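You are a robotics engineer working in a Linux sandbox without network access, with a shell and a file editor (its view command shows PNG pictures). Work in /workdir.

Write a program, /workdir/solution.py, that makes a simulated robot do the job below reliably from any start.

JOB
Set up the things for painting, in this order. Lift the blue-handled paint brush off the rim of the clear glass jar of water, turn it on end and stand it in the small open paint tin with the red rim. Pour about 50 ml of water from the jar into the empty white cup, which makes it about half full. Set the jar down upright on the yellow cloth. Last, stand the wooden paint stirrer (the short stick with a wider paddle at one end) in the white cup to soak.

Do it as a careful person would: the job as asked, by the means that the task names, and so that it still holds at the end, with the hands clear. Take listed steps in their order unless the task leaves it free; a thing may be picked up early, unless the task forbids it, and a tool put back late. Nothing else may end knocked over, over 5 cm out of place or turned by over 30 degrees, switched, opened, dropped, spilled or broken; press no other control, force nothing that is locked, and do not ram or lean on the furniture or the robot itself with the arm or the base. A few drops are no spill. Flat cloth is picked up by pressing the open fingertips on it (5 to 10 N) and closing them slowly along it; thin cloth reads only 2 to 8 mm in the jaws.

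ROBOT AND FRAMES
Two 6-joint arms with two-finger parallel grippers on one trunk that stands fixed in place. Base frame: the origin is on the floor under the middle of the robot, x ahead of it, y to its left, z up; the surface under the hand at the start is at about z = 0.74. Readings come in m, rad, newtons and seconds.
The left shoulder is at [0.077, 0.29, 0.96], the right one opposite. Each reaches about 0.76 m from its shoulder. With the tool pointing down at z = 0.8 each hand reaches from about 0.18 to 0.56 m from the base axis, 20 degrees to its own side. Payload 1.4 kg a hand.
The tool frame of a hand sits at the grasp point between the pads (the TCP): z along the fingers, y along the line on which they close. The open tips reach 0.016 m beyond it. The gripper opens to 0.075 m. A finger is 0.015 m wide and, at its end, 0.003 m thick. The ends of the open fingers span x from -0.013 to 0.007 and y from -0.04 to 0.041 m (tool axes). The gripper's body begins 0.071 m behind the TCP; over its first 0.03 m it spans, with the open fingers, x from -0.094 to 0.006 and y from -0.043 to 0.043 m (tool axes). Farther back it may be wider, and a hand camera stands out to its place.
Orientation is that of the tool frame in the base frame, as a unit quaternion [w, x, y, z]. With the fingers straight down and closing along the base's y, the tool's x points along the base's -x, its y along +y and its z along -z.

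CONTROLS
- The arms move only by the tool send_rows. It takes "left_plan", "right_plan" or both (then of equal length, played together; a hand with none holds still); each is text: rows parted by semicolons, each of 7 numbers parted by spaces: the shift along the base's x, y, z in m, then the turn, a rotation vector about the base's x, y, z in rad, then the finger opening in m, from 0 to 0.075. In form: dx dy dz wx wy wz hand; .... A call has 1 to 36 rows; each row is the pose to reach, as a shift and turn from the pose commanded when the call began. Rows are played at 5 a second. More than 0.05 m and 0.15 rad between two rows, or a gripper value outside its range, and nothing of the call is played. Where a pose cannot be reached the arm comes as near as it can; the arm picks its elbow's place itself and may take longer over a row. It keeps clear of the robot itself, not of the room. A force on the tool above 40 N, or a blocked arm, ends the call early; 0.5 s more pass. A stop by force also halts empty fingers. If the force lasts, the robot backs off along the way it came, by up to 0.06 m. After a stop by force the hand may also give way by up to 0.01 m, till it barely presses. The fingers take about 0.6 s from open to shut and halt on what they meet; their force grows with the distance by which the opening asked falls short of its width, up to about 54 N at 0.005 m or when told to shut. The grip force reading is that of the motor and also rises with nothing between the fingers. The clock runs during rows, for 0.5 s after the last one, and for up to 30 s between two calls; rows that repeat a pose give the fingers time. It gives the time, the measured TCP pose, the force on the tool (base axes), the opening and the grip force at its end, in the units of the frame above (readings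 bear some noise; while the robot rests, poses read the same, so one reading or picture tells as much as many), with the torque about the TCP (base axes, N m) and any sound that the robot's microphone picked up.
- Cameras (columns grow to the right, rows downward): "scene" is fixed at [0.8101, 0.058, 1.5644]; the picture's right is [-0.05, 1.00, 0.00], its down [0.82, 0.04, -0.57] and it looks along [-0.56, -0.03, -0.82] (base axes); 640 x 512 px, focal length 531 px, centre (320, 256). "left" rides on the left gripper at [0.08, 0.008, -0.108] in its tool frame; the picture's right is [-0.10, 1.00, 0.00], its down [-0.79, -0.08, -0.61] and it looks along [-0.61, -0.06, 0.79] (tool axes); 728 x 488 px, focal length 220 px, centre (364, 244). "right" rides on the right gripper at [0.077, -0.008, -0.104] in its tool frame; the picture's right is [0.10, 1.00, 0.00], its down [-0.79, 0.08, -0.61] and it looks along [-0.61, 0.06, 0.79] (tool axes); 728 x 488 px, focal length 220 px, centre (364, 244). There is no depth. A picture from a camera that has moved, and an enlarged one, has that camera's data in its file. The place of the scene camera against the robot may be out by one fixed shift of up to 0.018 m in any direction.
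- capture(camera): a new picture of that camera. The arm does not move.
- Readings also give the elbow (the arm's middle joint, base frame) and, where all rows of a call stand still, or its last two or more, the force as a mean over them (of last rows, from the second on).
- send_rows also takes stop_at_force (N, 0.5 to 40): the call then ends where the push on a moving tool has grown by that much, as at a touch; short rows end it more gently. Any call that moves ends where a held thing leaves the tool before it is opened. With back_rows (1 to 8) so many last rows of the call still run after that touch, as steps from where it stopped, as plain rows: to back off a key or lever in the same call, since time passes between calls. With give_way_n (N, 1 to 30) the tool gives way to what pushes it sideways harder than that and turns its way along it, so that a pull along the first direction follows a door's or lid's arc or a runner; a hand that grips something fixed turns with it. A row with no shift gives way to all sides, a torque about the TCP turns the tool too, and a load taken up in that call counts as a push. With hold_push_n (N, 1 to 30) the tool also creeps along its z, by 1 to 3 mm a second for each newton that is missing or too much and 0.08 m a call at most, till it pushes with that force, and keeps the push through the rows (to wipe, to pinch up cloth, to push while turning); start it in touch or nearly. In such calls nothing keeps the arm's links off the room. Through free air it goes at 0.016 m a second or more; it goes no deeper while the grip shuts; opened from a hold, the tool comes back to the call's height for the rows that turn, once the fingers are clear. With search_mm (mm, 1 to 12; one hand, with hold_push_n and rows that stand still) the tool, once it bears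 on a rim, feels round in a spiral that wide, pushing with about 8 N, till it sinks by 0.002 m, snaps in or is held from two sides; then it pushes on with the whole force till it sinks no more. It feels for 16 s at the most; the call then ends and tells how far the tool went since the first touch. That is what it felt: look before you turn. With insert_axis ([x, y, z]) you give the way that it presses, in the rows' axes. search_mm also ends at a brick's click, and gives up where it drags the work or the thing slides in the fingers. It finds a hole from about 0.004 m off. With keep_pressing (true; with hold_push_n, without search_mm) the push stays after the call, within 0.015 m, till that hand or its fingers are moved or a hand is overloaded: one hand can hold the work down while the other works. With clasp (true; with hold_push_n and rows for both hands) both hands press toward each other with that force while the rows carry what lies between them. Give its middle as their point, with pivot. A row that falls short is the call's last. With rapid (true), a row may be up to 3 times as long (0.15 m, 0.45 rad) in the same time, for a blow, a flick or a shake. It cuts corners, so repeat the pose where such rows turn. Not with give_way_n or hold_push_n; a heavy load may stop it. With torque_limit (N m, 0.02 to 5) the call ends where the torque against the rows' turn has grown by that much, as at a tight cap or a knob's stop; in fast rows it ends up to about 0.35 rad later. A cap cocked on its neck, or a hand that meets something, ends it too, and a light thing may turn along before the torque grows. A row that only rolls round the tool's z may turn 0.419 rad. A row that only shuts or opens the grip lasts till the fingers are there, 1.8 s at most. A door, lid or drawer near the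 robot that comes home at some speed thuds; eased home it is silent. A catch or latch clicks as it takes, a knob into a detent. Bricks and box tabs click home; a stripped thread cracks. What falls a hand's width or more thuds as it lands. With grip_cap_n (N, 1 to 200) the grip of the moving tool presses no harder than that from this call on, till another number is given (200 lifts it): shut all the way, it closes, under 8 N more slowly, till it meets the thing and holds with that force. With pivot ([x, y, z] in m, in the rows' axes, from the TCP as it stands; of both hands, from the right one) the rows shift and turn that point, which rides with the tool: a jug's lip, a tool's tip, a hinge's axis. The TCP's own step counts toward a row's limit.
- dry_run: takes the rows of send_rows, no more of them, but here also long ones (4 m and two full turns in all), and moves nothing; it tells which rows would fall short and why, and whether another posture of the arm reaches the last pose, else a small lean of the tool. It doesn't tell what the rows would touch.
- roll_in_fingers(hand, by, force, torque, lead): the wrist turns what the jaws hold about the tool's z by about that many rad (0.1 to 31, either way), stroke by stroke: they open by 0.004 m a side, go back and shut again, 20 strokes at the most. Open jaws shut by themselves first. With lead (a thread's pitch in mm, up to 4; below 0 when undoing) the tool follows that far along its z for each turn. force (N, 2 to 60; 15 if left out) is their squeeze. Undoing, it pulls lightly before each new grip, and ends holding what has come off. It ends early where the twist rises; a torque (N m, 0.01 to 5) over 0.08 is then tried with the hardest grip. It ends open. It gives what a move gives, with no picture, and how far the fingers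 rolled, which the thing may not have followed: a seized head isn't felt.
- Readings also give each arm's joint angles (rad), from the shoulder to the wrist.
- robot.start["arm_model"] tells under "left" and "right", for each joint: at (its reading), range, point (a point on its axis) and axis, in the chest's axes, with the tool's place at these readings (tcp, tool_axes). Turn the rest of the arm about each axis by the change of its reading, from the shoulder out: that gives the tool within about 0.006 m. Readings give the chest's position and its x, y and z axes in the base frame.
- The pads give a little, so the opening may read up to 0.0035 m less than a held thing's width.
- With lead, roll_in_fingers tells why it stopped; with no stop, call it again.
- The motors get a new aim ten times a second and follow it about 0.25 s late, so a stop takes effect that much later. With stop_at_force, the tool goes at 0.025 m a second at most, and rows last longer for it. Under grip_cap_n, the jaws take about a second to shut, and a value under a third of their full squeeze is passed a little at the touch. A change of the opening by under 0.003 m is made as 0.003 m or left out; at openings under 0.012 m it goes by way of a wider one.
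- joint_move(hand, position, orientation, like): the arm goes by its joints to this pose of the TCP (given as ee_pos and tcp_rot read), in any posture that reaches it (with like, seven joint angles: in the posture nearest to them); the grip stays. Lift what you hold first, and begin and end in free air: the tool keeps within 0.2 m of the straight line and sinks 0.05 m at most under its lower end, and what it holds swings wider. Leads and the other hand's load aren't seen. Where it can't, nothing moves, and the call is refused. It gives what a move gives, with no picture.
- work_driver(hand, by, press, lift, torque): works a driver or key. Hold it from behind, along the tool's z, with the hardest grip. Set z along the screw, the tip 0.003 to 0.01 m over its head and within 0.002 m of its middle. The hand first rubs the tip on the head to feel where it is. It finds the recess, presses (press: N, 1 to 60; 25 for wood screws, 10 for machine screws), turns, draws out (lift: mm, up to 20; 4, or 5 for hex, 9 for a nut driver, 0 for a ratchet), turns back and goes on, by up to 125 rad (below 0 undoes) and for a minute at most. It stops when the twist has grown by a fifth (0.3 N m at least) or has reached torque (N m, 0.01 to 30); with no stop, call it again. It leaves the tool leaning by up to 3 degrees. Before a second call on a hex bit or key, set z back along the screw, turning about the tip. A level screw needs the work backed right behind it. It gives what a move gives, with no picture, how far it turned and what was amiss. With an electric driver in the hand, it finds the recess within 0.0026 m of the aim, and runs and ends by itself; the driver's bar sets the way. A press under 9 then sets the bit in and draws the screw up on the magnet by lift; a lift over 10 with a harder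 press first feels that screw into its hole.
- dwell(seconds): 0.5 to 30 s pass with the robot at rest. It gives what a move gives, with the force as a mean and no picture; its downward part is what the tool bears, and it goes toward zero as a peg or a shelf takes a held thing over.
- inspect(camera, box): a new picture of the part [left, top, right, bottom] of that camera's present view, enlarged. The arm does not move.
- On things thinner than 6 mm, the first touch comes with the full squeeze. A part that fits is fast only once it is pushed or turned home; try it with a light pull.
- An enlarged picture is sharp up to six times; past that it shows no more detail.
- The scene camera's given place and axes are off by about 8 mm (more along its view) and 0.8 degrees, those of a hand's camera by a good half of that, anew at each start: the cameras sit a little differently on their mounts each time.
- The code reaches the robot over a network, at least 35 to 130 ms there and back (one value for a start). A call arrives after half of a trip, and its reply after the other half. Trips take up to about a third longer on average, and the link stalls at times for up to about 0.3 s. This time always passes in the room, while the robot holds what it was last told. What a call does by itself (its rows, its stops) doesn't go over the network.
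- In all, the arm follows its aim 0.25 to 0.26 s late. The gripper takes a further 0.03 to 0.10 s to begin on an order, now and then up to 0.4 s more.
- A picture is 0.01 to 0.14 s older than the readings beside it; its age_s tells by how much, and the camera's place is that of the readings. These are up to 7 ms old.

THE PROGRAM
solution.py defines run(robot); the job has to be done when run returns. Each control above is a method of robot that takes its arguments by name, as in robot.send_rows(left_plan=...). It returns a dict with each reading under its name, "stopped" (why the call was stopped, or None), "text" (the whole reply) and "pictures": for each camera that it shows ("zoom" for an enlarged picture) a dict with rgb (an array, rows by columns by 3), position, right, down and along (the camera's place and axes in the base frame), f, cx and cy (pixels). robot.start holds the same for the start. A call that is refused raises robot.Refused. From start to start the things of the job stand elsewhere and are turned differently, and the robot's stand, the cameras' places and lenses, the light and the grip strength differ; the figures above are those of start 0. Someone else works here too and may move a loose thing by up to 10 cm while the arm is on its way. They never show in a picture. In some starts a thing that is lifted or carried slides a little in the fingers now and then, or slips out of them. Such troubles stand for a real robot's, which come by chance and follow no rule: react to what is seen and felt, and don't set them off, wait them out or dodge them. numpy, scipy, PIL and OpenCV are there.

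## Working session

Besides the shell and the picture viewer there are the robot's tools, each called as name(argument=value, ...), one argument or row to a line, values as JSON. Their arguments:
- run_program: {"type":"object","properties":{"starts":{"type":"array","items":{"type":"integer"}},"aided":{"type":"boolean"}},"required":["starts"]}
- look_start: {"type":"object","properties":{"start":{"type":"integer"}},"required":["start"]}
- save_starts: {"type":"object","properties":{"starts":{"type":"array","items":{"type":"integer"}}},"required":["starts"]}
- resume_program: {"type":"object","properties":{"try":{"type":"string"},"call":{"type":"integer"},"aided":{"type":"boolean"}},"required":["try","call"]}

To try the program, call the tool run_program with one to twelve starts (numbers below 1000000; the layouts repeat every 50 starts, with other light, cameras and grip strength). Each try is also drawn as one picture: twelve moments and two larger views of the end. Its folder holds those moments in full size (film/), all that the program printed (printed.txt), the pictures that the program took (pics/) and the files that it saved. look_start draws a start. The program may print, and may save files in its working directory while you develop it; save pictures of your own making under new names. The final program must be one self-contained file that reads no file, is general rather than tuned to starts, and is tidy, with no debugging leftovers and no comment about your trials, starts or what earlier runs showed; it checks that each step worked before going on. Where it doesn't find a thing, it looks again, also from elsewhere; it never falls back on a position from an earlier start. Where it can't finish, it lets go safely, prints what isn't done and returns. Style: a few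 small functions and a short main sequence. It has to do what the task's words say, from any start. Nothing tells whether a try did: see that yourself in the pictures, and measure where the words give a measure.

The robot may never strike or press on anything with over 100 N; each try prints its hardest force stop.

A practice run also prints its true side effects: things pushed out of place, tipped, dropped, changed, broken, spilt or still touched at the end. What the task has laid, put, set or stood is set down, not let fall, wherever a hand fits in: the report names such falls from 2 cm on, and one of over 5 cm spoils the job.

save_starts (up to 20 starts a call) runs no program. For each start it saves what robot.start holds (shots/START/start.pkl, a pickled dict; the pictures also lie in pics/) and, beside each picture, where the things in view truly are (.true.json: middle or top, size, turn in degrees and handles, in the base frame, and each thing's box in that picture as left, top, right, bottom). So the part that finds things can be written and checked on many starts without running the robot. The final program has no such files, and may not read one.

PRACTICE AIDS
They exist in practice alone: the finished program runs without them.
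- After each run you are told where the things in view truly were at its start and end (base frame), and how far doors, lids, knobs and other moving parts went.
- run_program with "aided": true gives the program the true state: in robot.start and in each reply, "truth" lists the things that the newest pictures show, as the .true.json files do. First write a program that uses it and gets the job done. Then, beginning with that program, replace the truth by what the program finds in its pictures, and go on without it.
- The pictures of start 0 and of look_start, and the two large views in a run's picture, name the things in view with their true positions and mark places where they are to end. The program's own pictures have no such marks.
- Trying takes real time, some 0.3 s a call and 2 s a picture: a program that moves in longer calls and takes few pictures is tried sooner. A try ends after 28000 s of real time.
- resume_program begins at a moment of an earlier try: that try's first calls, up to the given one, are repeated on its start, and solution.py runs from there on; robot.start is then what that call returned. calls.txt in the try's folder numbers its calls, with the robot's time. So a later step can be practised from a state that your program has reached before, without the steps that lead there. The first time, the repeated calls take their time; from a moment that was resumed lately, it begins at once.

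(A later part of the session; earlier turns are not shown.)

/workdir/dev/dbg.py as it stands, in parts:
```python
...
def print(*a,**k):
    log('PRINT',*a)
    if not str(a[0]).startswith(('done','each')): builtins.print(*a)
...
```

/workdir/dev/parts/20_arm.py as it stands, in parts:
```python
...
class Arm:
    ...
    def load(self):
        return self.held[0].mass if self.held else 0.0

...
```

```bash
cd /workdir/dev; cat parts/70_plan.py parts/85_jar.py
```

```text
# ---------------------------------------------------------------- planning
#
# Parts of the robot are balls (x, y, z, radius) in the frames of the tool and the links.

FINGER = np.array([(0.006, 0.015, 0.0015), (-0.012, 0.015, 0.0015), (0.005, 0.0, 0.003), (-0.02, 0.0, 0.003),
                   (0.002, -0.02, 0.006), (-0.034, -0.018, 0.006), (-0.002, -0.045, 0.01), (-0.05, -0.036, 0.008),
                   (-0.068, -0.047, 0.009), (-0.085, -0.057, 0.011)])     # x, z and half the thickness
PALM = np.array([(x, y, -0.08, 0.02) for x in (-0.078, -0.044, -0.01) for y in (-0.04, 0, 0.04)]
                + [(-0.044, 0, -0.115, 0.035), (-0.044, 0, -0.16, 0.04),
                   (0.087, 0, -0.118, 0.019), (0.05, 0, -0.125, 0.012), (0.02, 0, -0.13, 0.012)])
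WRIST = np.array([(0, 0, 0, 0.045), (-0.06, 0, 0.074, 0.038)])
FOREARM = np.array([(0, 0, 0, 0.05), (-0.06, 0, 0.06, 0.04), (-0.06, 0, 0.12, 0.04), (-0.06, 0, 0.18, 0.04)])
UPPER_ARM = np.array([(0, 0, 0, 0.055), (0, 0, 0.08, 0.04), (0, 0, 0.16, 0.04)])
TRUNK = np.array([(0.06, y, 0.89, 0.05) for y in (-0.3, 0.3)] + [(0, 0, z, 0.045) for z in np.arange(0.9, 1.4, 0.07)])
SIDEWAYS = 0.52     # tall things may stand farther out than this
AMPLE = 0.025       # a clearance that leaves nothing to be wished


def hand_balls(opening):
    x, z, half = FINGER.T
    return np.vstack([np.c_[x, side * (opening / 2 + half), z, half] for side in (-1, 1)] + [PALM])


def placed(*parts):
    """Centres and radii of balls, given as pairs of poses and the balls that ride on them."""
    return (np.concatenate([apply(pose, balls[:, :3]) for pose, balls in parts], -2),
            np.concatenate([balls[:, 3] for _, balls in parts]))


def bodies(arm, with_camera):
    """The arm as it stands, as groups of balls whose outlines cover it."""
    links, hand = arm.links(arm.joints), hand_balls(arm.width)
    groups = [(links[-1], balls) for balls in np.split(hand, [10, 20, 29, 31])[:4 + with_camera]]
    groups += [(links[3], WRIST), (links[2], FOREARM), (links[1], UPPER_ARM)]
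    return [placed(group) for group in groups]


def apart(centres, radii, others, other_radii):
    """The least gap between two sets of balls."""
    squares = (centres ** 2).sum(-1)[..., None] + (others ** 2).sum(-1)[..., None, :] \
        - 2 * centres @ np.swapaxes(others, -1, -2)
    return (np.sqrt(np.maximum(squares, 0)) - radii[:, None] - other_radii).min((-1, -2))


def from_beam(points):
    """From points to the beam that carries the arms."""
    return np.hypot(np.maximum(points[..., 0] - 0.16, 0), np.maximum(abs(points[..., 2] - 0.83) - 0.03, 0))


def room(bench, arm, joints, opening, held=None, spare=()):
    """The clearance of an arm, and of what it holds, from everything but the spared things."""
    links, stated, other = arm.links(joints), chain(arm.stated_base, joints), bench.rig.other(arm)
    parts = [(links[-1], hand_balls(opening)), (links[3], WRIST)]
    if held:
        parts.append((links[-1] @ held[1], np.c_[held[0].skin, np.full(len(held[0].skin), 0.002)]))
    centres, radii = placed(*parts)
    may_touch = np.where(radii < 0.007, AMPLE - 0.003, 0)
    nearest = np.min([bench.distance(centres, spare), centres[..., 2] - BENCH + may_touch, from_beam(centres),
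                      np.maximum(SIDEWAYS - abs(centres[..., 1]), centres[..., 2] - 1.06)], 0) - radii
    read, read_radii = placed((stated[-1], hand_balls(opening)), (stated[3], WRIST))
    allowed = 2 * (from_beam(read) - read_radii - 0.01)      # the robot's own guard goes by its readings
    idle = other.links(other.joints)
    robot = placed((idle[-1], hand_balls(other.opening)[[0, 9, 10, 19, 24, 29, 30, 31]]), (idle[3], WRIST),
                   (idle[2], FOREARM), (idle[1], UPPER_ARM), (np.eye(4), TRUNK))
    return np.min([nearest.min(-1), allowed.min(-1), apart(centres, radii, *robot) - 0.01,
                   apart(centres, radii, *placed((links[1], UPPER_ARM)))], 0)


def merit(bench, arm, tools, opening, held=None, spare=()):
    """The clearance at tool poses, counted up to what is ample and less near the joints' limits."""
    joints = arm.solve(tools)
    value = AMPLE * np.minimum(leeway(joints) / rad(18), 1)
    for tool in bench.blocked:
        value[np.linalg.norm(apply(tools - tool, PALM[:, :3]), axis=-1).max(-1) < 0.035] = -1
    reached = np.argwhere(value > 0)
    for first in range(0, len(reached), 2000):
        part = tuple(reached[first:first + 2000].T)
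        own = held and (held[0], np.broadcast_to(held[1], tools.shape)[part])
        value[part] = np.minimum(value[part], room(bench, arm, joints[part], opening, own, spare))
    return value


def directness(arm, start, ends):
    """A small gain for those tool poses to which the straight way from a start stays within reach."""
    middles = raised(between(start, ends, 7)[..., 1:-1, :, :], 0.06)
    return 0.012 * (leeway(arm.solve(middles)).min(-1) > 0)


def levelled(tools, grip):
    """The tool poses, turned just so that the thing in this grip is upright."""
    turn = Rotation.from_rotvec(np.arcsin(np.cross((tools @ grip)[:, :3, 2], Z))).as_matrix()
    return frame(tools[:, :3, 3], turn @ tools[:, :3, :3])


def ways(arm, goal, level):
    """Paths of joints to a pose, over the top at several heights; if level, the held thing stays upright."""
    start, home = arm.pose(), PARK * arm.mirror()
    climb = goal[2, 3] - start[2, 3]
    for lift, out, even in itertools.product((0, 0.03, 0.06, 0.1, 0.15), (0, 0.05), (0, 1)):
        up = slide(out, 0, lift + even * max(climb, 0)) @ start
        over = raised(goal, lift + even * max(-climb, 0))
        rise, sink = arm.solve(between(start, up, 8)), arm.solve(between(over, goal, 8))
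        yield np.vstack([rise, arm.solve(between(up, over, 30)), sink])
        across = np.linspace(rise[-1], sink[0], 30)
        if not level:
            yield np.vstack([rise, across, sink])
            yield np.vstack([rise, np.linspace(rise[-1], home, 20), np.linspace(home, sink[0], 20), sink])
        elif np.isfinite(across).all():
            yield np.vstack([rise, arm.solve(levelled(arm.links(across)[-1], arm.held[1])), sink])


def route(bench, arm, goal):
    """A short path of joints to a pose that keeps clear of everything, if there is one."""
    best, least = None, np.inf
    for path in ways(arm, goal, level=bool(arm.held) and arm.held[0] is JAR):
        if (leeway(path) > min(0, leeway(arm.joints) - 0.01)).all():
            clear = room(bench, arm, path, arm.opening, arm.held)
            steps = abs(np.diff(path, axis=0)).max(1)
            cost = steps @ (1 + (np.maximum(0.045 - clear[1:], 0) / 0.007) ** 2)
            if cost < least and clear.min() > min(0.006, clear[0], clear[-1]) - 0.002:
                best, least = path, cost
    return best


def travel(bench, arm, goal, speed=1.0):
    path = route(bench, arm, goal)
    if path is None:
        raise Awkward(f'the {arm.name} arm finds no clear way')
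    arm.follow(path, speed)


def uncover(bench, arm, point):
    """Takes a hand, without tilting it, out of the scene camera's line of sight to a point."""
    dx, dy, dz, turn = grid(span(0.15, 0.05), span(0.2, 0.04), [0, 0.05], rad(span(60, 30)))
    here, eye = arm.pose(), bench.rig.camera_pose()[:3, 3]
    tools = slide(dx, dy, dz) @ frame(here[:3, 3]) @ spin(2, turn) @ frame(turn=here[:3, :3])
    links = arm.links(np.nan_to_num(arm.solve(tools)))
    centres, radii = placed((links[-1], hand_balls(OPEN)), (links[-1], np.array([(0, 0, 0, 0.05)])),
                            (links[3], WRIST), (links[2], FOREARM))
    aside = (np.linalg.norm(np.cross(centres - eye, unit(point - eye)), axis=-1) - radii).min(1)
    value = np.minimum(aside, 0.045) - 0.05 * np.sqrt(dx ** 2 + dy ** 2 + dz ** 2 + (0.1 * turn) ** 2)
    clear = merit(bench, arm, tools, arm.width, arm.held) > 0.008
    for tool in tools[clear][np.argsort(-value[clear])][:5]:
        path = route(bench, arm, tool)
        if path is not None:
            return arm.follow(path, 0.6)


def go_to_post(bench, arm, joints):
    """Takes a free hand to a posture, if it is not there and can get there; tells whether it moved."""
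    if abs(arm.joints - joints * arm.mirror()).max() < 0.05:
        return False
    path = route(bench, arm, arm.links(joints * arm.mirror())[-1])
    if path is not None:
        arm.follow(path)
    return path is not None


def park(bench, arm):
    go_to_post(bench, arm, PARK)
# ---------------------------------------------------------------- the water

BORE, LIP, JAR_FLOOR = 0.0295, 0.0265, 0.003
WANTED, TOO_LITTLE = 50, 42         # millilitres
CLING, WEIR = 16, 0.34              # ml that stand above the lip at rest; ml/s for each further ml ** 1.5
POUR_RATE, ROW = rad(7), 0.2        # rad/s; seconds


def gauge(bench, pose):
    """From each camera, the millilitres in the upright jar by the ring of the surface, and how far to trust that."""
    heights, readings = np.arange(0.02, 0.072, 0.00025), []
    for view in bench.close_views(JAR, pose):
        near = nudge(scatter(3000, [0.005] * 3 + [0] * 3)) @ pose
        seen = frame(near[best_of([view], JAR.edges, near, 0.001)[:10], :3, 3].mean(0), pose[:3, :3])
        scores = fits(view, [arc(BORE, 0, 0, 175, 'line')], frame(apply(seen, np.outer(heights, Z))), 0.0008)[0]
        flat = 1 - unit(view.eye - JAR.middle(pose))[2] ** 2
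        readings.append((1e6 * np.pi * BORE ** 2 * (heights[scores.argmax()] - JAR_FLOOR), max(scores.max(), 0) * flat))
    print('each gauge', np.array(readings).ravel() * np.tile([1, 100], len(readings)))
    return readings


def middle_reading(readings):
    values, trust = np.transpose(sorted(readings))
    return np.interp(trust.sum() / 2, np.cumsum(trust) - trust / 2, values)


def cup_bore(height):
    return 0.0183 + height / 8


def water_in_cup(bench):
    """The millilitres in the cup, by the water line on its far wall; None if no line is seen."""
    place = bench.places[CUP]
    view = bench.close_views(CUP, place)[0]
    pose = refine([view], CUP, place, place, np.array([0.006, 0.006, 0, 0, 0, 0]))
    heights = np.arange(0.012, 0.052, 0.00025)
    scores = [fits(view, [arc(cup_bore(height), height, 180, 45, 'line')], pose[None], 0.001)[0, 0] for height in heights]
    print('each cup level %.1f score %.2f v%d' % (heights[np.argmax(scores)] * 1e3, max(scores), view.n))
    if max(scores) > 0.55:
        return 1e6 * np.pi * 8 / 3 * (cup_bore(heights[np.argmax(scores)]) ** 3 - cup_bore(0) ** 3)
    return None


def capacity(tilts):
    """The millilitres that fit into the jar at these tilts."""
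    across, height = grid(span(BORE, 0.0005), np.arange(JAR_FLOOR, JAR.length, 0.0005) + 0.00025)
    chord = 2 * np.sqrt(np.maximum(np.interp(height, [0.07, 0.082], [BORE, LIP]) ** 2 - across ** 2, 0))
    below = (height - JAR.length) * np.cos(tilts[:, None]) < (across - LIP) * np.sin(tilts[:, None])
    return 1e6 * 0.0005 ** 2 * (below @ chord)


def stroke(water, portion):
    """The tilts, row by row, that pour a portion in one steady go; a trickle would run down the glass."""
    tilts = rad(np.arange(0, 95, 0.5))
    holds = capacity(tilts) + CLING
    first = tilts[np.argmax(holds < water)] - rad(8)
    for last in tilts[tilts > first + rad(10)]:
        rows = np.r_[np.arange(last, first, -POUR_RATE * ROW)[::-1], np.linspace(last, first - rad(5), 8)]
        left = water
        for hold in np.interp(np.arange(0, len(rows), 0.1), np.arange(len(rows)), np.interp(rows, tilts, holds)):
            left -= 0.1 * ROW * WEIR * max(left - hold, 0) ** 1.5
        if water - left > portion - 1:
            break
    return rows


# ---------------------------------------------------------------- the jar

TILTS = rad([0, 20, 40, 60, 80])
LIP_AHEAD = 0.003       # of the cup's middle, as a weak stream curls back under the lip


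def pouring(cup, way, tilt):
    """Poses of the jar with its lip over the cup, just high enough to clear the cup's rim.

    The way is the heading of the pour, and how far the jar is turned about itself from it.
    """
    height = (0.011 + (CUP.radius + LIP_AHEAD) * np.cos(tilt)) / np.sin(np.maximum(tilt, 0.01))
    return (frame(cup[:3, 3]) @ spin(2, way[0]) @ slide(LIP_AHEAD, 0, CUP.length + np.minimum(height, JAR.length + 0.015))
            @ spin(1, tilt) @ slide(-0.028, 0, -JAR.length) @ spin(2, way[1]))


def central(values):
    """Merits by heading, with a slight gain for having good neighbours."""
    return values + 0.1 * (values > 0) * np.minimum(np.roll(values, 1, 0), np.roll(values, -1, 0)).clip(0)


def best_pour(bench, arm, grip, start):
    """The merit of the best way to pour with the jar so gripped, coming from the tool pose start, and that way."""
    way = np.array(grid(HEADINGS, rad(span(90, 30))))
    tools = pouring(bench.places[CUP], way[..., None], TILTS) @ inv(grip)
    values = np.minimum(merit(bench, arm, tools, 2 * JAR.radius, spare=[JAR]),
                        merit(bench, arm, tools, 2 * JAR.radius, (JAR, grip), spare=[JAR, CUP])).min(1)
    ranks = central(values.reshape(len(HEADINGS), -1)).ravel()
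    ranks += (values > 0) * (directness(arm, start, tools[:, 0]) + 0.003 * (np.pi / 2 - abs(way[1])))
    return values[ranks.argmax()], way[:, ranks.argmax()]


def best_on_cloth(bench, arm, grip, start):
    spots, insets = bench.cloth
    return best_rest(bench, arm, (JAR, grip), start, spots, 0.15 * (insets.max() - insets))


def best_jar_grasp(bench):
    """The arm and grasp with which the jar is best poured from, if that is yet to do, and set on the cloth."""
    place, options = frame(bench.places[JAR][:3, 3]), []
    for arm, down, flip in itertools.product(bench.rig.arms, rad([31, 37, 45, 55]), (0, np.pi)):
        grasp = slide(z=0.048) @ spin(1, np.pi / 2 + down) @ spin(2, flip) @ slide(0.003, 0, 0)
        values = central(merit(bench, arm, approach(place @ spin(2, HEADINGS) @ grasp), OPEN, spare=[JAR]).min(1))
        for heading in HEADINGS[(values > 0) & (values >= np.roll(values, 1)) & (values > np.roll(values, -1))]:
            stages, tools = [values[HEADINGS == heading][0]], [place @ spin(2, heading) @ grasp]
            if bench.poured < TOO_LITTLE:
                value, way = best_pour(bench, arm, inv(grasp), tools[-1])
                stages, tools = stages + [value], tools + [pouring(bench.places[CUP], way, 0) @ grasp]
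            value, rest = best_on_cloth(bench, arm, inv(grasp), tools[-1])
            stages, tools = stages + [value], tools + [rest @ grasp]
            direct = min(directness(arm, *pair) for pair in zip(tools, tools[1:]))
            if min(stages) > 0:
                options.append((min(stages) + 0.1 * sum(stages) + direct - 0.002 * down * flip, arm, heading, grasp))
    if not options:
        raise Trouble('no hand can take the jar to the cup and the cloth')
    _, arm, heading, grasp = max(options, key=lambda option: option[0])
    bench.places[JAR] = place @ spin(2, heading)
    return arm, bench.places[JAR] @ grasp


def take_jar(bench):
    """The arm that holds the jar, after picking it up if need be."""
    arm = holder(bench, JAR)
    if not arm:
        bench.readings += gauge(bench, bench.find(JAR))
        bench.find_cloth()
        arm, grasp = best_jar_grasp(bench)
        pick_up(bench, arm, JAR, grasp)
    return arm


def pour_portion(bench, arm, portion, shortfall):
    """Takes the jar to the cup, pours from it and rights it again; tells what was in it before."""
    value, way = best_pour(bench, arm, arm.held[1], arm.pose())
    if value <= 0:
        raise Awkward('the jar cannot be tipped over the cup')

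    def joints(tilts):
        return arm.solve(tool_for(arm, pouring(bench.places[CUP], way, tilts)))

    travel(bench, arm, tool_for(arm, pouring(bench.confirm(CUP), way, 0)), 0.6)
    arm.line(tool_for(arm, pouring(bench.confirm(CUP), way, 0)), 0.3)
    if check_grip(bench, arm) < JAR.enough:
        raise Awkward('the jar does not sit well in the fingers')
    water = middle_reading(bench.readings + gauge(bench, arm.held_pose()))
    tilts = stroke(water - shortfall, portion)
    print('each stroke water %.1f tilts %.1f %.1f rows %d' % (water, *np.degrees([tilts[0], tilts.max()]), len(tilts)))
    try:
        arm.follow(joints(np.linspace(0, tilts[0], 25)), 0.5)
        check_grip(bench, arm)
        arm.line(tool_for(arm, pouring(bench.confirm(CUP), way, tilts[0])), 0.3)
        bench.readings = []
        arm.play(joints(tilts))
        bench.rig.robot.dwell(seconds=2)
    finally:
        if arm.held:
            arm.follow(joints(np.linspace(np.arccos(arm.held_pose()[2, 2]), 0, 25)), 0.5)
    return water


def pour(bench):
    """Pours into the cup, and adds to it if that gave too little."""
    bench.find(CUP)
    arm, shortfall = take_jar(bench), 0
    for _ in range(3):
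        before = pour_portion(bench, arm, WANTED - bench.poured, shortfall)
        uncover(bench, arm, CUP.middle(bench.places[CUP]))
        bench.readings = gauge(bench, arm.held_pose())
        cup = water_in_cup(bench)
        print('cup', cup, 'jar', before, before - middle_reading(bench.readings))
        bench.poured = cup or bench.poured + before - middle_reading(bench.readings)
        if bench.poured >= TOO_LITTLE:
            return
        shortfall += 0.4 * min(WANTED - bench.poured, 15)
    raise Trouble(f'only {bench.poured:.0f} ml have got into the cup')


def set_jar_down(bench):
    """Sets the jar on the cloth."""
    arm = take_jar(bench)
    bench.find_cloth()
    value, rest = best_on_cloth(bench, arm, arm.held[1], arm.pose())
    if value <= 0:
        raise Awkward('the jar cannot be brought to the cloth')
    hover(bench, arm, rest)
    if not bench.on_cloth(rest):
        raise Retry('the cloth is not where it was')
    set_down(bench, arm, rest)
    park(bench, arm)
    if not bench.on_cloth(bench.find(JAR)):
        raise Retry('the jar is not well on the cloth')
```

```bash
cd /workdir/dev; cat parts/40_rig.py; cat dbg.py; cat mk.sh; ls /workdir; ls /workdir/tries 2>/dev/null | tail -20
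```

```text
# ---------------------------------------------------------------- calibration

ARM_DOUBT = np.r_[0.02, 0.02, 0.02, 0.05, 0.04, 0.04,           # joint zeros
                  0.008, 0.005, 0.004, 0.006, 0.014, 0.002,     # base pose
                  0.005, 0.005, 0.007, 0.008, 0.008, 0.008]     # camera pose
SCENE_DOUBT = np.r_[[0.015] * 3, [0.014] * 3]


class Rig:
    """Both arms and the three cameras, brought into one frame."""

    def __init__(self, robot):
        self.robot = robot
        self.arms = [Arm(robot, 'left'), Arm(robot, 'right')]
        self.pictures = dict(robot.start['pictures'])
        self.casts = {name: colour_cast(View(picture, stated_pose(picture)))
                      for name, picture in self.pictures.items()}
        self.scene_errors = np.zeros(6)
        self.bench_view = None
        self.sightings = []

    def other(self, arm):
        return self.arms[1 - self.arms.index(arm)]

    def camera_pose(self, arm=None):
        if arm:
            return arm.pose() @ arm.mount()
        return stated_pose(self.pictures['scene']) @ nudge(self.scene_errors)

    def faces(self, arm, point):
        """Whether a point lies in the field of a hand's camera; the scene camera always counts."""
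        x, y, z = apply(inv(self.camera_pose(arm)), [point])[0]
        return not arm or (abs(x) < 1.6 * z and abs(y) < 1.1 * z)

    def look(self, arm=None, at=None, size=0.1):
        """A picture from a hand's or the scene camera, enlarged round a point if one is given."""
        name, pose = arm.name if arm else 'scene', self.camera_pose(arm)
        if at is None:
            picture = self.robot.capture(camera=name)['pictures'][name]
        else:
            whole = View(self.pictures[name], pose)
            full = np.array(whole.rgb.shape[1::-1])
            pixels = whole.lens[0, 0] * size / max((at - whole.eye) @ pose[:3, 2], 0.05)
            box = full * np.clip(pixels / full[1], 1 / 6, 0.95)
            corner = np.clip(whole.project(at) - box / 2, 0, full - box)
            picture = self.robot.inspect(camera=name, box=[int(v) for v in (*corner, *(corner + box))])['pictures']['zoom']
        return View(picture, pose, self.casts[name])

    def sight(self, arm):
        """Keeps a picture of the bench from where the hand is now."""
        view = self.look(arm)
        for centres, radii in bodies(arm, with_camera=False)[:2]:
            view.hide(centres, radii + 0.003)
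        self.sightings.append({'arm': arm, 'joints': arm.bent(), 'view': view})

    def adopt(self, errors):
        self.arms[0].errors, self.arms[1].errors, self.scene_errors = np.split(errors, [18, 36])
        self.bench_view.pose = self.camera_pose()
        for arm in self.arms:
            own = [sighting for sighting in self.sightings if sighting['arm'] is arm]
            joints = np.array([sighting['joints'] for sighting in own]) + arm.errors[:6]
            for sighting, pose in zip(own, chain(arm.base(), joints)[-1] @ arm.mount()):
                sighting['view'].pose = pose

    def refit(self, reach, within, only=None):
        """Matches the sightings to the scene picture and fits all errors to the matches."""
        reference = grain(self.bench_view)
        for sighting in only or self.sightings:
            pairs = agreeing(match_grain(sighting['view'], reference, reach), within)
            sighting['pixels'] = sighting['view'].project(pairs[:, 0]), self.bench_view.project(pairs[:, 1])
        doubt = np.r_[ARM_DOUBT, ARM_DOUBT, SCENE_DOUBT]

        def misfit(errors):
            self.adopt(errors)
            pixels = np.concatenate([(s['view'].project(self.bench_view.ground(s['pixels'][1])) - s['pixels'][0]).ravel()
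                                     for s in self.sightings])
            return np.r_[pixels / (1 + pixels ** 2) ** 0.25 / 2, errors / doubt]

        start = np.r_[self.arms[0].errors, self.arms[1].errors, self.scene_errors]
        fit = least_squares(misfit, start, x_scale=doubt, max_nfev=25, ftol=1e-4)
        self.adopt(fit.x)
        return np.median(abs(fit.fun[:-len(doubt)])) * 2

    def matched(self, arm):
        return sum(len(s['pixels'][0]) >= 25 for s in self.sightings if s['arm'] is arm)


PARK = np.array([-0.1, -0.5, 1.85, 1.3, 0, 0])
SURVEY = np.array([[0.03, -0.06, 2.23, 0.72, -0.81, 0.5], [0.16, 0.16, 1.83, 1.28, 0.19, 1.9],
                   [0.54, 0.78, 0.89, 1.28, -0.41, 1.01], [0.61, 0.69, 1.22, 1.33, 0.71, -0.4],
                   [1.35, 0.43, 1.73, 1.28, 0.76, -1.26], [0.81, 0.23, 2.03, 0.84, 0.6, -1.54],
                   [1.2, 0.0, 2.44, -0.43, 0.17, -1.8], [0.68, -0.72, 2.46, 0.79, -0.22, -1.87]])


def calibrate(rig):
    """Shows the bench to each hand's camera from several postures and fits the rig to it."""
    for arm in rig.arms:
        arm.follow([PARK * arm.mirror()])
    rig.bench_view = rig.look()
    for arm in rig.arms:
        for joints in [*SURVEY, PARK]:
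            arm.follow([joints * arm.mirror()])
            rig.sight(arm)
    for reach, within in ((45, 0.006), (16, 0.004), (5, 0.002)):
        misfit = rig.refit(reach, within)
    if misfit > 1 or min(rig.matched(arm) for arm in rig.arms) < 4:
        raise Trouble('the cameras could not be calibrated on the bench')




# ===== debug wrapper
import pickle,time,traceback,os,builtins,copy
np.set_printoptions(precision=1,suppress=True,linewidth=200)
LOG=open('log.txt','w'); ST={'truth':{},'n':0,'views':[],'clock':0,'t0':time.time(),'calls':0}
def mem(): return '%dMB'%(__import__('resource').getrusage(0).ru_maxrss/1024)
def log(*a): builtins.print(' '.join(' '.join(['%.0f'%ST['clock']]+[str(x) for x in a]).replace('array','').replace('[ ','[').replace('np.float64','').split()),file=LOG,flush=True)
def print(*a,**k):
    log('PRINT',*a)
    if not str(a[0]).startswith(('done','each')): builtins.print(*a)
NAMES={'cup':'mixing cup','tin':'paint pot','jar':'water jar','brush':'paint brush','stirrer':'paint stirrer'}
SH={s.name:s for s in (CUP,TIN,JAR,BRUSH,STIRRER)}
class Spy:
    def __init__(s,r): s.r=r; s.start=r.start; s.Refused=r.Refused
    def __getattr__(s,k):
        def f(**kw):
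            ST['calls']+=1; r=getattr(s.r,k)(**kw); ST['clock']=r.get('clock',ST['clock']); ST['text']=r['text']
            for t in r.get('truth') or []: ST['truth'][t['name']]=t
            if r.get('stopped'): log('STOPPED',r['stopped'])
            if 'sound' in r or 'thud' in r['text']: log('SOUND',r.get('sound'))
            return r
        return f
_look=Rig.look
def look(self,arm=None,at=None,size=0.1):
    v=_look(self,arm,at,size); v.n=ST['n']; ST['n']+=1; v.cam=arm.name if arm else 'scene'
    if hasattr(self,'cal'):
        cv2.imwrite('v%03d.jpg'%v.n,np.clip(v.rgb[:,:,::-1],0,255).astype(np.uint8),[1,97]); v.meta=dict(n=v.n,lens=v.lens,pose=v.pose,cam=v.cam,clock=ST['clock']); ST['views'].append(v.meta)
    return v
Rig.look=look
_cert=certainty; _refine=refine; FITS=[]
def refine(views,shape,pose,about,spread):
    p=_refine(views,shape,pose,about,spread); FITS.append(dict(views=[v.n for v in views],shape=shape.name,prior=pose,about=about,spread=spread,pose=p,each=[0],tools=[a.pose() for a in ST['rig'].arms])); return p
def certainty(views,shape,p):
    r=_cert(views,shape,p); t=ST['truth'].get(NAMES[shape.name]); f=[f for f in FITS if f['pose'] is p]
    if not f: return r
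    f=f[-1]; sh,tu=gap(f['prior'],p); each=[_cert([v],shape,p) for v in views]; f.update(truth=t,each=[r[0]],seen=r[1])
    log('fit',shape.name,'v%d'%views[0].n,'%.2f/%.1f'%r,'('+' '.join('%s%.0f/%.0f'%(v.cam[0],100*e[0]*max(.6/max(e[1],.01),1),10*e[1]) for v,e in zip(views,each))+')','d',sh*1e3,'%.0f'%np.degrees(np.linalg.norm(tu)),'tilt %.0f'%np.degrees(np.arccos(np.clip(p[2,2],-1,1))),'err',(shape.middle(p)-t['centre'])*1e3 if t else '',t and t['tilt'],t and t['foot_top_z'][0])
    return r
_views=Bench.views
def views(self,*a):
    V=_views(self,*a)
    for v in V: cv2.imwrite('o%03d.png'%v.n,(v.open*255).astype(np.uint8)); v.meta['weight']=v.weight
    return V
Bench.views=views
def checkpoint(name,b):
    r=b.rig; arms=[{k:v for k,v in a.__dict__.items() if k!='robot'} for a in r.arms]
    for a in arms: a['held']=a['held'] and (a['held'][0].name,a['held'][1])
    pickle.dump(dict(arms=arms,rig={k:v for k,v in r.__dict__.items() if k in('pictures','casts','scene_errors','cal')},bench={k:v for k,v in b.__dict__.items() if k not in('rig','places')},places={s.name:p for s,p in b.places.items()},calls=ST['calls']),open('ck%d.pkl'%ST['calls'],'wb')); log('CHECKPOINT',name,ST['calls'],mem())
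def restore(robot,path):
    d=pickle.load(open(path,'rb')); r=Rig.__new__(Rig); r.__dict__.update(d['rig']); r.robot=robot; r.arms=[]; r.sightings=[]
    for a in d['arms']:
        x=Arm.__new__(Arm); x.__dict__.update(a); x.robot=robot; x.held=x.held and (SH[x.held[0]],x.held[1]); r.arms.append(x)
    b=Bench(r); b.__dict__.update(d['bench']); b.places={SH[k]:p for k,p in d['places'].items()}; ST['rig']=r; ST['calls']=d['calls']; return b
def wrap(name,owner=None,res=lambda r,*a:''):
    f=getattr(owner,name) if owner else globals()[name]
    def g(*a,**k):
        t=time.time(); r=f(*a,**k); log(name,'#%d'%ST.get('calls',0),res(r,*a),'(%.0fs)'%(time.time()-t)); return r
    setattr(owner,name,g) if owner else globals().__setitem__(name,g)
wrap('reach',Arm,lambda r,a,t,*_:(r,a.name,gap(a.pose(),t)[0]*1e3,'w%.1f'%(a.width*1e3),a.force))
wrap('grip',Arm,lambda r,a,*_:'w%.1f'%(a.width*1e3))
wrap('touch_down',Arm,lambda r,a,*_:(r,(a.pose()@a.held[1] if a.held else a.pose())[:3,3]*1e3,a.force))
wrap('travel',None,lambda r,b,a,*_:(a.name,np.degrees(a.joints)))
wrap('best_stick_grasp',None,lambda r,*_:r[1] and (round(r[0],3),r[1].name,np.degrees(r[1].solve(r[2]))))
wrap('best_jar_grasp',None,lambda r,*_:(r[0].name,np.degrees(r[0].solve(r[1])),'down %.0f'%np.degrees(np.arcsin(-r[1][2,2]))))
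wrap('pick_up',None,lambda r,b,a,s,*_:checkpoint('holding '+s.name,b))
wrap('persist',None,lambda r,s,b:checkpoint('step',b))
wrap('survey',None,lambda r,*_:checkpoint('survey',r))
_cal=calibrate
def calibrate(rig):
    ST['rig']=rig; _cal(rig); rig.cal=True; log('calibrated #%d'%ST['calls'],mem(),'%.0fs'%(time.time()-ST['t0']),[len(s['pixels'][0]) for s in rig.sightings])
_run=run
def run(robot):
    try: experiment(Spy(robot)) if 'experiment' in globals() else _run(Spy(robot))
    except Exception: print(traceback.format_exc()[-330:])
    pickle.dump(dict(views=ST['views'],fits=FITS),open('dbg.pkl','wb')); log('end %.0fs'%(time.time()-ST['t0']),mem())
_send=Arm.send
def send(self,rows,**k):
    j0=self.joints; r=_send(self,rows,**k)
    if abs(self.joints-rows[-1]).max()>rad(4): log('SHORT',self.name,'from',np.degrees(j0),'mid',np.degrees(rows[len(rows)//2]),'want',np.degrees(rows[-1]),'got',np.degrees(self.joints),ST['text'][:300].replace('\n',' '))
    return r
Arm.send=send
def lip_log(b,arm,tag):
    P=arm.held_pose(); ax=P[:3,2]; d=unit(ax*(X+Y))
    low=unit(d-ax*(d@ax)); F=np.stack([d,np.cross(Z,d),Z])
    lip=P[:3,3]+ax*JAR.length+0.028*low-b.places[CUP][:3,3]-CUP.length*Z
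    tj,tc=ST['truth'].get('water jar'),ST['truth'].get('mixing cup')
    true=np.array(tj['centre'])+ax*JAR.length/2+0.028*low-np.array(tc['centre'])-CUP.length/2*Z if tj and tc else lip*0
    log('LIP',tag,'tilt %.1f'%np.degrees(np.arccos(P[2,2])),tj and tj['tilt'],'est',F@lip*1e3,'true',F@true*1e3)
_binit=Bench.__init__
def binit(self,rig): _binit(self,rig); ST['bench']=self
Bench.__init__=binit
_send2=Arm.send
def send2(self,rows,**k):
    r=_send2(self,rows,**k)
    if self.held and self.held[0] is JAR and self.held_pose()[2,2]<0.9: lip_log(ST['bench'],self,'%d rows'%len(rows))
    return r
Arm.send=send2
#!/bin/sh
cd /workdir/dev; cat parts/*.py "$@" > ../solution.py
dev
pics
runs
shots
solution.py
start0
```

```bash
cd /workdir/runs; ls | tail -20; cat 027_start70/log.txt | cut -c1-220 | sed -n 1,80p
```

```text
025_start62
025_start63
025_start64
025_start65
025_start66
025_start67
025_start68
026_start3
026_start60
026_start62
026_start64
026_start65
026_start66
027_start66
027_start69
027_start70
027_start71
027_start72
027_start73
027_start74
86 calibrated #39 266MB 137s [132, 107, 114, 99, 175, 149, 83, 112, 115, 124, 78, 128, 83, 216, 162, 124, 153, 89]
86 fit tin v22 0.99/2.0 (s99/10 l99/10) d [-1. 0. 0.] 0 tilt 0 err [-5. 4. -0.5] 0 0.74
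86 fit tin v24 0.11/3.0 (s10/10 l16/10 r10/10) d [0.6 1.5 0. ] 0 tilt 0 err [122.6 -246.5 -0.5] 0 0.74
86 fit tin v27 0.11/3.0 (s13/10 l7/10 r10/10) d [1.3 -0.6 0. ] 0 tilt 0 err [ 75.3 -233.6 -0.5] 0 0.74
86 fit cup v33 0.90/3.0 (s93/10 l65/10 r99/10) d [0.3 -0.4 0. ] 0 tilt 0 err [-3.2 4.1 0. ] 0 0.74
86 fit cup v36 0.73/2.7 (s72/7 l80/10 r70/10) d [0.8 0.3 0. ] 0 tilt 0 err [229.8 -17.7 0. ] 0 0.74
86 fit cup v39 0.40/3.0 (s50/10 l17/10 r22/10) d [-0.2 3. 0. ] 0 tilt 0 err [-14.2 87. 0. ] 0 0.74
86 fit brush v45 0.88/3.0 (s94/10 l69/10 r86/10) d [2.6 -1. 0. ] 1 tilt 90 err [-3.5 4. 1. ] 15 0.821
86 fit brush v45 0.71/3.0 (s76/10 l59/10 r68/10) d [1.6 49.4 0. ] 0 tilt 90 err [-3.4 54.4 1. ] 15 0.821
86 fit brush v48 0.70/3.0 (s74/10 l59/10 r67/10) d [2. -2. 0.] 0 tilt 90 err [-3.3 54. 1. ] 15 0.821
86 fit brush v48 0.88/2.9 (s95/9 l69/10 r86/10) d [ 2.6 -52. -0. ] 1 tilt 90 err [-3.4 4. 1. ] 15 0.821
86 fit brush v51 0.51/2.9 (s75/10 l1/10 r1/9) d [-0. 2.8 0. ] 0 tilt 90 err [-77.1 16.8 -84. ] 15 0.821
86 fit brush v51 0.43/2.5 (s63/9 l0/10 r1/6) d [-3.6 53.2 0. ] 2 tilt 90 err [-78.3 67.3 -84. ] 15 0.821
86 fit brush v51 0.53/3.0 (s80/10 l1/10 r0/10) d [5.8 -4.3 7. ] 9 tilt 83 err [-62.9 11.5 -67.6] 15 0.821
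86 fit jar v54 0.74/2.6 (s70/9 l81/8 r88/8) d [-1.8 -0.5 0. ] 0 tilt 0 err [-4.3 4.5 0.5] 0 0.74
86 fit stirrer v60 0.87/1.0 (s87/10) d [-0.8 2.1 0. ] 1 tilt 90 err [-2.3 3. 0. ] 0 0.74
86 fit stirrer v60 0.69/1.0 (s69/10) d [-2.4 -1.7 0. ] 2 tilt 90 err [-2.2 2.6 0. ] 0 0.74
86 fit stirrer v61 0.55/2.8 (s54/8 l62/10 r50/10) d [-1.9 0. 0. ] 1 tilt 90 err [315.3 -31.9 0. ] 0 0.74
86 fit stirrer v61 0.51/2.8 (s51/8 l58/10 r48/10) d [-0.8 -6.8 0. ] 5 tilt 90 err [315.6 -32.1 0. ] 0 0.74
86 fit stirrer v61 0.55/3.0 (s55/10 l63/10 r46/10) d [-10. 22.4 7.8] 3 tilt 87 err [305.2 -9.4 11.2] 0 0.74
86 fit stirrer v64 0.42/2.6 (s58/10 l9/6 r-0/10) d [0.9 0.8 0. ] 1 tilt 90 err [242.8 96.6 0. ] 0 0.74
86 fit stirrer v64 0.39/2.5 (s52/10 l10/5 r-0/10) d [0.7 5.5 0. ] 4 tilt 90 err [242.8 96.8 0. ] 0 0.74
86 fit stirrer v64 0.55/2.2 (s70/10 l19/4 r-0/8) d [-20.4 -1.2 -20.3] 5 tilt 95 err [222.6 95.8 -25.2] 0 0.74
86 CHECKPOINT survey 88 374MB
86 survey #88 None (129s)
86 fit tin v68 0.99/2.0 (s99/10 l99/10) d [-0.2 -0.1 0. ] 0 tilt 0 err [-5.2 3.9 -0.5] 0 0.74
86 fit brush v70 0.88/3.0 (s94/10 l68/10 r86/10) d [-0.2 0. -0. ] 0 tilt 90 err [-3.7 4. 1. ] 15 0.821
86 fit brush v70 0.73/2.9 (s79/9 l60/10 r68/10) d [0.3 50.3 0. ] 0 tilt 90 err [-3.8 54.3 1. ] 15 0.821
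86 best_stick_grasp #93 ((0.022), 'left', ([-34.9, 19.2, 114.7, 30. , 17. , 52.1])) (0s)
136 travel #94 ('left', ([-30.7, 10. , 108.4, 47.2, 18.2, 56.3])) (6s)
136 fit brush v73 0.83/3.0 (s94/10 l71/10 r85/10) d [0.8 -0.1 -0. ] 0 tilt 90 err [-3.1 4. 1. ] 15 0.821
136 fit brush v73 0.77/2.7 (s82/9 l74/8 r68/10) d [1.5 50.6 0. ] 1 tilt 90 err [-3. 54.7 1. ] 15 0.821
140 reach #99 (np.True_, 'left', ([-0.9, 0.1, 0. ]), 'w33.6', ([-0.1, 0.3, 1. ])) (3s)
140 fit brush v76 0.81/3.0 (s95/10 l66/10 r85/10) d [0.8 -0.2 -0. ] 0 tilt 90 err [-2.5 3.8 1. ] 15 0.821
140 fit brush v76 0.77/2.6 (s86/9 l68/8 r75/10) d [1.2 50. 0. ] 1 tilt 90 err [-2.7 54. 1. ] 15 0.821
144 reach #104 (np.True_, 'left', ([-1.4, 0.4, -0.5]), 'w33.6', ([-0.2, 1. , 1. ])) (3s)
146 grip #105 w8.3 (3s)
148 CHECKPOINT holding brush 106 374MB
148 pick_up #106 None (28s)
158 travel #108 ('left', ([ 6.9, 10.2, 130.9, 50.3, 63.3, -74.3])) (13s)
158 fit brush v79 0.75/0.9 (s70/7 l98/2) d [0.8 -3.2 0.5] 0 tilt 6 err [-2.7 2.5 0.5] 84 0.812
158 fit brush v79 0.75/0.9 (s70/7 l93/2) d [0.1 -3.2 -1.3] 0 tilt 6 err [-3.5 2.5 -1.4] 84 0.812
158 fit brush v79 0.80/1.0 (s77/8 l95/2) d [-0.6 4.8 -5.2] 4 tilt 10 err [-4.2 4.5 -6. ] 84 0.812
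158 fit tin v81 0.96/1.0 (s98/9 l26/0) d [0.6 0.3 0. ] 0 tilt 0 err [-4.6 4.2 -0.5] 0 0.74
162 reach #115 (np.True_, 'left', ([1.4, 0.3, 0. ]), 'w8.3', ([0.9, 0.2, -0.5])) (5s)
162 fit brush v83 0.75/0.9 (s71/7 l93/2) d [-1.1 -0.4 0.3] 0 tilt 5 err [-2.8 1.8 1. ] 84 0.803
162 fit brush v83 0.76/0.9 (s71/7 l98/2) d [0.3 -0.6 -2.9] 0 tilt 5 err [-1.5 1.6 -2.3] 84 0.803
162 fit brush v83 0.74/1.0 (s69/8 l93/2) d [-0.5 6.6 -3.6] 4 tilt 9 err [-2.3 3.4 -3.6] 84 0.803
162 fit tin v85 0.95/1.0 (s99/9 l22/1) d [0.1 0.3 0. ] 0 tilt 0 err [-4.5 4.5 -0.5] 0 0.74
166 reach #120 (np.True_, 'left', ([0.7, 0.7, -0.5]), 'w8.3', ([-1. , -1.2, 1.3])) (2s)
173 touch_down #126 (True, ([320.2, 158. , 745.1]), ([-1. , 1.8, 3.8])) (19s)
174 grip #127 w16.2 (4s)
176 grip #128 w34.2 (3s)
184 fit tin v87 0.85/1.5 (s81/7 l93/9) d [-0.6 -4.4 0. ] 0 tilt 0 err [-4.1 4.1 -0.5] 0 0.74
184 fit brush v89 0.49/2.0 (s68/10 l2/10) d [-9.4 -1. 11.1] 8 tilt 52 err [17.5 30.1 29.2] 23 0.738
184 PRINT the brush has not stayed in the tin; trying again
184 fit tin v91 0.78/2.0 (s77/10 l84/10) d [-0. 0.2 0. ] 0 tilt 0 err [-4.2 4.3 -0.5] 0 0.74
184 fit brush v93 0.49/2.0 (s68/10 l1/10) d [-9.3 -1.2 11. ] 8 tilt 51 err [17.5 30.2 29.2] 23 0.738
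184 fit tin v95 0.78/2.0 (s77/10 l83/10) d [0.1 -0.1 0. ] 0 tilt 0 err [-4.1 4.2 -0.5] 0 0.74
184 fit brush v100 0.56/1.6 (s83/6 l1/10) d [1.5 -0.9 0. ] 0 tilt 90 err [-37. 32.9 -29. ] 23 0.738
184 fit brush v100 0.51/1.5 (s81/5 l-0/10) d [13.9 -47.6 0. ] 2 tilt 90 err [-21.2 -12.6 -29. ] 23 0.738
184 fit brush v100 0.58/1.7 (s86/7 l1/10) d [-10. 5.8 -15.1] 2 tilt 89 err [-48.5 38.2 -42.2] 23 0.738
184 fit brush v102 0.54/2.2 (s90/6 l1/10 r14/6) d [-8.4 0.5 0. ] 4 tilt 90 err [-17.5 -26.8 -29. ] 23 0.738
184 fit brush v102 0.48/2.4 (s69/9 l1/10 r6/5) d [-19.4 60.4 0. ] 2 tilt 90 err [-36.1 30.5 -29. ] 23 0.738
184 fit brush v102 0.59/2.3 (s86/7 l14/10 r16/6) d [11.3 15.8 24.8] 16 tilt 103 err [-15.5 -16.9 -22.4] 23 0.738
184 fit brush v105 0.49/2.4 (s70/8 l13/10 r7/6) d [8.9 -9.3 0. ] 4 tilt 90 err [-10.4 10.9 -5. ] 23 0.738
184 fit brush v105 0.41/2.3 (s66/7 l3/10 r4/6) d [ 8.4 -41.4 0. ] 3 tilt 90 err [-1.6 -18. -5. ] 23 0.738
184 fit brush v105 0.57/2.4 (s82/8 l15/10 r20/6) d [12.4 -2. 18.8] 12 tilt 100 err [-6.3 8. 0.2] 23 0.738
184 best_stick_grasp #151 ((0.009), 'right', ([57.4, 45.2, 95.5, 21.8, -8.9, -55.1])) (0s)
201 travel #152 ('right', ([55.6, 31.5, 99.5, 31.9, -10.2, -56.9])) (8s)
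201 fit brush v108 0.36/2.3 (s87/6 l2/10 r3/7) d [1.6 -0.7 0. ] 1 tilt 90 err [-36.4 31.8 -29. ] 23 0.738
201 fit brush v108 0.32/2.1 (s87/5 l-1/10 r1/6) d [12.7 -46.4 0. ] 3 tilt 90 err [-21. -12.3 -29. ] 23 0.738
201 fit brush v108 0.52/1.8 (s92/6 l0/7 r15/4) d [14.3 -22.2 4.2] 17 tilt 76 err [-12.7 16.5 -5.3] 23 0.738
201 PRINT the brush is not where it was; trying again
201 fit tin v111 0.76/2.6 (s77/10 l85/10 r69/6) d [-0.5 0.6 0. ] 0 tilt 0 err [-4.6 4.8 -0.5] 0 0.74
201 fit brush v114 0.36/2.3 (s87/6 l2/10 r3/7) d [1.1 -0.3 0. ] 1 tilt 90 err [-36.6 32.3 -29. ] 23 0.738
201 fit brush v114 0.32/2.1 (s86/5 l-1/10 r1/6) d [12.7 -46.5 0. ] 3 tilt 90 err [-21. -12.4 -29. ] 23 0.738
201 fit brush v114 0.51/1.8 (s92/6 l1/8 r18/4) d [17.3 -21.8 6.2] 14 tilt 77 err [-12.1 15.8 -5.2] 23 0.738
201 fit brush v120 0.54/1.6 (s78/5 l11/9 r49/2) d [16.3 -26.8 0. ] 7 tilt 90 err [ 1.4 -38.9 -5. ] 23 0.738
201 fit brush v120 0.33/2.1 (s23/10 l14/6 r61/5) d [-2.1 51.3 -0. ] 0 tilt 90 err [-6.5 40.3 -5. ] 23 0.738
```

```bash
cd /workdir; python3 - <<'E'
import json,glob
f=sorted(glob.glob('shots/*/pics/*scene*.true.json'))[0]
print(f); print(json.dumps(json.load(open(f)),indent=0)[:3500].replace('\n',' '))
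E
cat dev/x_rel.py; cat dev/lib.py | head -60; cat dev/show.py
```

```text
shots/0/pics/000_scene.true.json
{ "time_s": 0.0, "things": [ { "name": "paint brush", "centre": [ 0.406, 0.071, 0.83 ], "size": [ 0.158, 0.018, 0.012 ], "yaw": -90.0, "tilt": 15, "foot_top_z": [ 0.821, 0.84 ], "box": [ 295, 293, 397, 307 ] }, { "name": "paint pot", "centre": [ 0.415, 0.186, 0.763 ], "size": [ 0.054, 0.053, 0.045 ], "yaw": 24.0, "tilt": 0, "foot_top_z": [ 0.74, 0.785 ], "box": [ 397, 308, 434, 350 ] }, { "name": "water jar", "centre": [ 0.405, 0.07, 0.782 ], "size": [ 0.064, 0.064, 0.085 ], "yaw": -90.0, "tilt": 0, "foot_top_z": [ 0.74, 0.825 ], "box": [ 324, 286, 365, 343 ] }, { "name": "mixing cup", "centre": [ 0.372, -0.047, 0.77 ], "size": [ 0.054, 0.053, 0.06 ], "yaw": 180.0, "tilt": 0, "foot_top_z": [ 0.74, 0.8 ], "box": [ 257, 274, 290, 316 ] }, { "name": "yellow duster", "centre": [ 0.623, 0.106, 0.74 ], "corners": [ [ 0.722, 0.203, 0.741 ], [ 0.523, 0.21, 0.741 ], [ 0.517, 0.012, 0.741 ], [ 0.716, 0.006, 0.742 ] ], "top_z": 0.742, "own_corners": [ [ 0.523, 0.21, 0.741 ], [ 0.517, 0.012, 0.741 ], [ 0.716, 0.006, 0.742 ], [ 0.722, 0.203, 0.741 ] ], "lies_open": 1.0, "box": [ 290, 389, 433, 512 ] }, { "name": "paint stirrer", "centre": [ 0.242, -0.168, 0.744 ], "size": [ 0.122, 0.014, 0.008 ], "yaw": -148.0, "tilt": 0, "foot_top_z": [ 0.74, 0.748 ], "box": [ 203, 217, 234, 266 ] }, { "name": "model skip", "centre": [ 0.53, -0.045, 0.763 ], "size": [ 0.108, 0.086, 0.046 ], "yaw": 0.0, "tilt": 0, "foot_top_z": [ 0.74, 0.786 ], "box": [ 234, 349, 296, 424 ] }, { "name": "spare wheel", "centre": [ 0.52, -0.295, 0.751 ], "size": [ 0.086, 0.086, 0.022 ], "yaw": -90.0, "tilt": 0, "foot_top_z": [ 0.74, 0.762 ], "box": [ 79, 350, 139, 407 ] }, { "name": "model timber", "centre": [ 0.585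, -0.188, 0.747 ], "size": [ 0.014, 0.15, 0.014 ], "yaw": -85.0, "tilt": 0, "foot_top_z": [ 0.74, 0.754 ], "box": [ 156, 375, 180, 478 ] }, { "name": "model timber", "centre": [ 0.61, -0.125, 0.747 ], "size": [ 0.014, 0.15, 0.014 ], "yaw": -104.0, "tilt": 0, "foot_top_z": [ 0.74, 0.754 ], "box": [ 180, 393, 231, 498 ] }, { "name": "model timber", "centre": [ 0.6, -0.21, 0.747 ], "size": [ 0.014, 0.15, 0.014 ], "yaw": -86.0, "tilt": 0, "foot_top_z": [ 0.74, 0.754 ], "box": [ 137, 383, 165, 488 ] } ] }


def tell(b,tag,pic=False):
    v=b.rig.look(None,b.places[TIN][:3,3]+0.05*Z,0.12) if pic else b.rig.robot.capture(camera='scene')
    t,p=ST['truth']['paint brush'],ST['truth']['paint pot']
    log('T',tag,(np.array(t['centre'])-p['centre'])*1e3,90-t['tilt'],t['foot_top_z'][0],'pot',p['centre'],p['tilt'],p['foot_top_z']); return t['tilt']
def experiment(robot):
    b=restore(robot,'/workdir/runs/019_start7/ck110.pkl'); arm=holder(b,BRUSH); stick=BRUSH; vessel=TIN
    planned=b.places[TIN]; value,poses=best_stance(b,arm,*arm.held,vessel)
    travel(b,arm,tool_for(arm,raised(poses[0],0.01))); poses=inv(planned)@poses
    for pose in poses[:2]:
        check_grip(b,arm); arm.reach(tool_for(arm,b.confirm(vessel)@pose),0.3)
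    down=b.places[vessel]@poses[2]; out=unit(down[:3,2]*[1,1,0]); arm.line(tool_for(arm,down),0.25); feel_floor(arm,BENCH+0.003); tell(b,'floor')
    centre=b.places[TIN][:3,3].copy(); R0=frame(turn=down[:3,:3]); side=np.cross(Z,out)
    def stance(lean,off,foot): return frame(centre+out*(off-(0.045-foot)*np.tan(rad(lean)))+foot*Z,Rotation.from_rotvec(side*rad(lean-7)).as_matrix())@R0
    arm.reach(tool_for(arm,stance(7,0.004,0.010)),0.2); tell(b,'up')
    for off in (0.014,0.018,0.021,0.024,0.027,0.030):
        arm.reach(tool_for(arm,stance(7,off,0.009)),0.2); tell(b,off,off>0.029)
    centre+=out*0.009; grip=arm.held
    for lean in (7,10,13,16,19,22):
        arm.touch_down(0.02); tell(b,('down',lean)); arm.held=None; arm.grip(0.016); robot.dwell(seconds=10)
        if tell(b,('free',lean),1)<60: break
        arm.grip(0); arm.held=grip; arm.line(raised(arm.pose(),0.008),0.2)
        arm.reach(tool_for(arm,stance(lean+3,0.015,0.010)),0.2); arm.reach(tool_for(arm,stance(lean+3,0.023,0.009)),0.2); centre+=out*0.002
import glob,pickle,json,time,sys,os
exec(''.join(open(f).read() for f in sorted(glob.glob('/workdir/dev/parts/*.py'))))
np.set_printoptions(precision=2,suppress=True,linewidth=200)
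def tool(az,down,roll=0): return spin(2,rad(az))@spin(1,rad(90+down))@spin(2,rad(roll))
def dv(d):
    v=View({'rgb':d['rgb'],'f':1,'cx':0,'cy':0},d['pose']); v.lens=d['lens']; return v
def bgr(v): return np.clip(v.rgb[:,:,::-1],0,255).astype(np.uint8).copy()
def sheet(ims,cols,name='m0.png',size=None):
    h,w=size or (max(i.shape[0] for i in ims),max(i.shape[1] for i in ims)); rows=(len(ims)+cols-1)//cols
    S=np.zeros((rows*h,cols*w,3),np.uint8)
    for k,i in enumerate(ims):
        if size: f=min(h/i.shape[0],w/i.shape[1]); i=cv2.resize(i,(int(i.shape[1]*f),int(i.shape[0]*f)),interpolation=cv2.INTER_AREA)
        S[k//cols*h:k//cols*h+i.shape[0],k%cols*w:k%cols*w+i.shape[1]]=i
    cv2.imwrite('/workdir/dev/'+name,S)
def draw(im,v,shape,pose,col=(0,255,0),k=1):
    foot,axis=pose[:3,3],pose[:3,2]
    ac=unit(np.cross(v.eye-foot,axis)); B=np.stack([axis,ac,np.cross(axis,ac)])
    for p,n,t in shape.edges:
        for u in v.project(foot+p@B): cv2.circle(im,(int(round((u[0]+.5)*k*4-2)),int(round((u[1]+.5)*k*4-2))),5,col,-1,cv2.LINE_AA,2)
    return im

def truth(s,cam='scene'):
    d=json.load(open(glob.glob(f'/workdir/shots/{s}/pics/*{cam}.true.json')[0])); d=d if isinstance(d,list) else d.get('things',d)
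    return {t['name']:t for t in d}
def startview(s,cam='scene'):
    p=pickle.load(open(f'/workdir/shots/{s}/start.pkl','rb'))['pictures'][cam]; return View(p,stated_pose(p),colour_cast(View(p,stated_pose(p))))
NAMES={'cup':'mixing cup','tin':'paint pot','jar':'water jar','brush':'paint brush','stirrer':'paint stirrer'}
SH={s.name:s for s in (CUP,TIN,JAR,BRUSH,STIRRER)}
class Run:
    def __init__(s,name):
        s.dir=glob.glob(f'/workdir/runs/{name}')[0]; d=pickle.load(open(s.dir+'/dbg.pkl','rb')); s.meta={v['n']:v for v in d['views']}; s.fits=d['fits']
    def view(s,n):
        m=s.meta[n]; v=dv(dict(rgb=cv2.imread(s.dir+'/v%03d.jpg'%n)[:,:,::-1],pose=m['pose'],lens=m['lens'])); v.cam=m['cam']; v.weight=m.get('weight',1); o=cv2.imread(s.dir+'/o%03d.png'%n,0) if os.path.exists(s.dir+'/o%03d.png'%n) else None; v.open=v.open if o is None else o.astype(np.float32)/255; return v
    def show(s,ns,over=True):
        out=[]
        for n in ns:
            v=s.view(n); im=bgr(v); im=cv2.drawContours(im,cv2.findContours((v.open==0).astype(np.uint8),cv2.RETR_LIST,2)[0],-1,(255,0,255),1) if over else im; F=[f for f in s.fits if n in f['views']]
            if F and over: f=max(F,key=lambda f:max(f['each'])); draw(im,v,SH[f['shape']],f['pose'])
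            cv2.putText(im,'%d %s'%(n,v.cam),(5,30),0,1,(0,255,255),2); out.append(im)
        return out
exec(open('/workdir/dev/lib.py').read())
ims=[]
for a in sys.argv[2:]:
    r,ns=a.split(':'); ims+=Run(r).show(eval('['+ns+']'),not os.environ.get('PLAIN'))
c=int(sys.argv[1]); w=min(1600//c,640); sheet(ims,c,size=(int(w*0.75),w))
```

```bash
cd /workdir/dev; PLAIN=1 python3 show.py 3 '027_start70:45,77,83,84,89,90'; grep -l . /dev/null; grep -h "fit brush" ../runs/02[2-7]*/log.txt | awk '{print $(NF-1)}' | sort -n | uniq -c | tr '\n' ';'
```

```text
      2 1;      6 2;      3 5;      3 12;      8 14;    332 15;     31 21;     45 23;      2 79;      4 81;     11 82;     19 83;     85 84;     13 85;      6 86;      5 90;      2 132;
```

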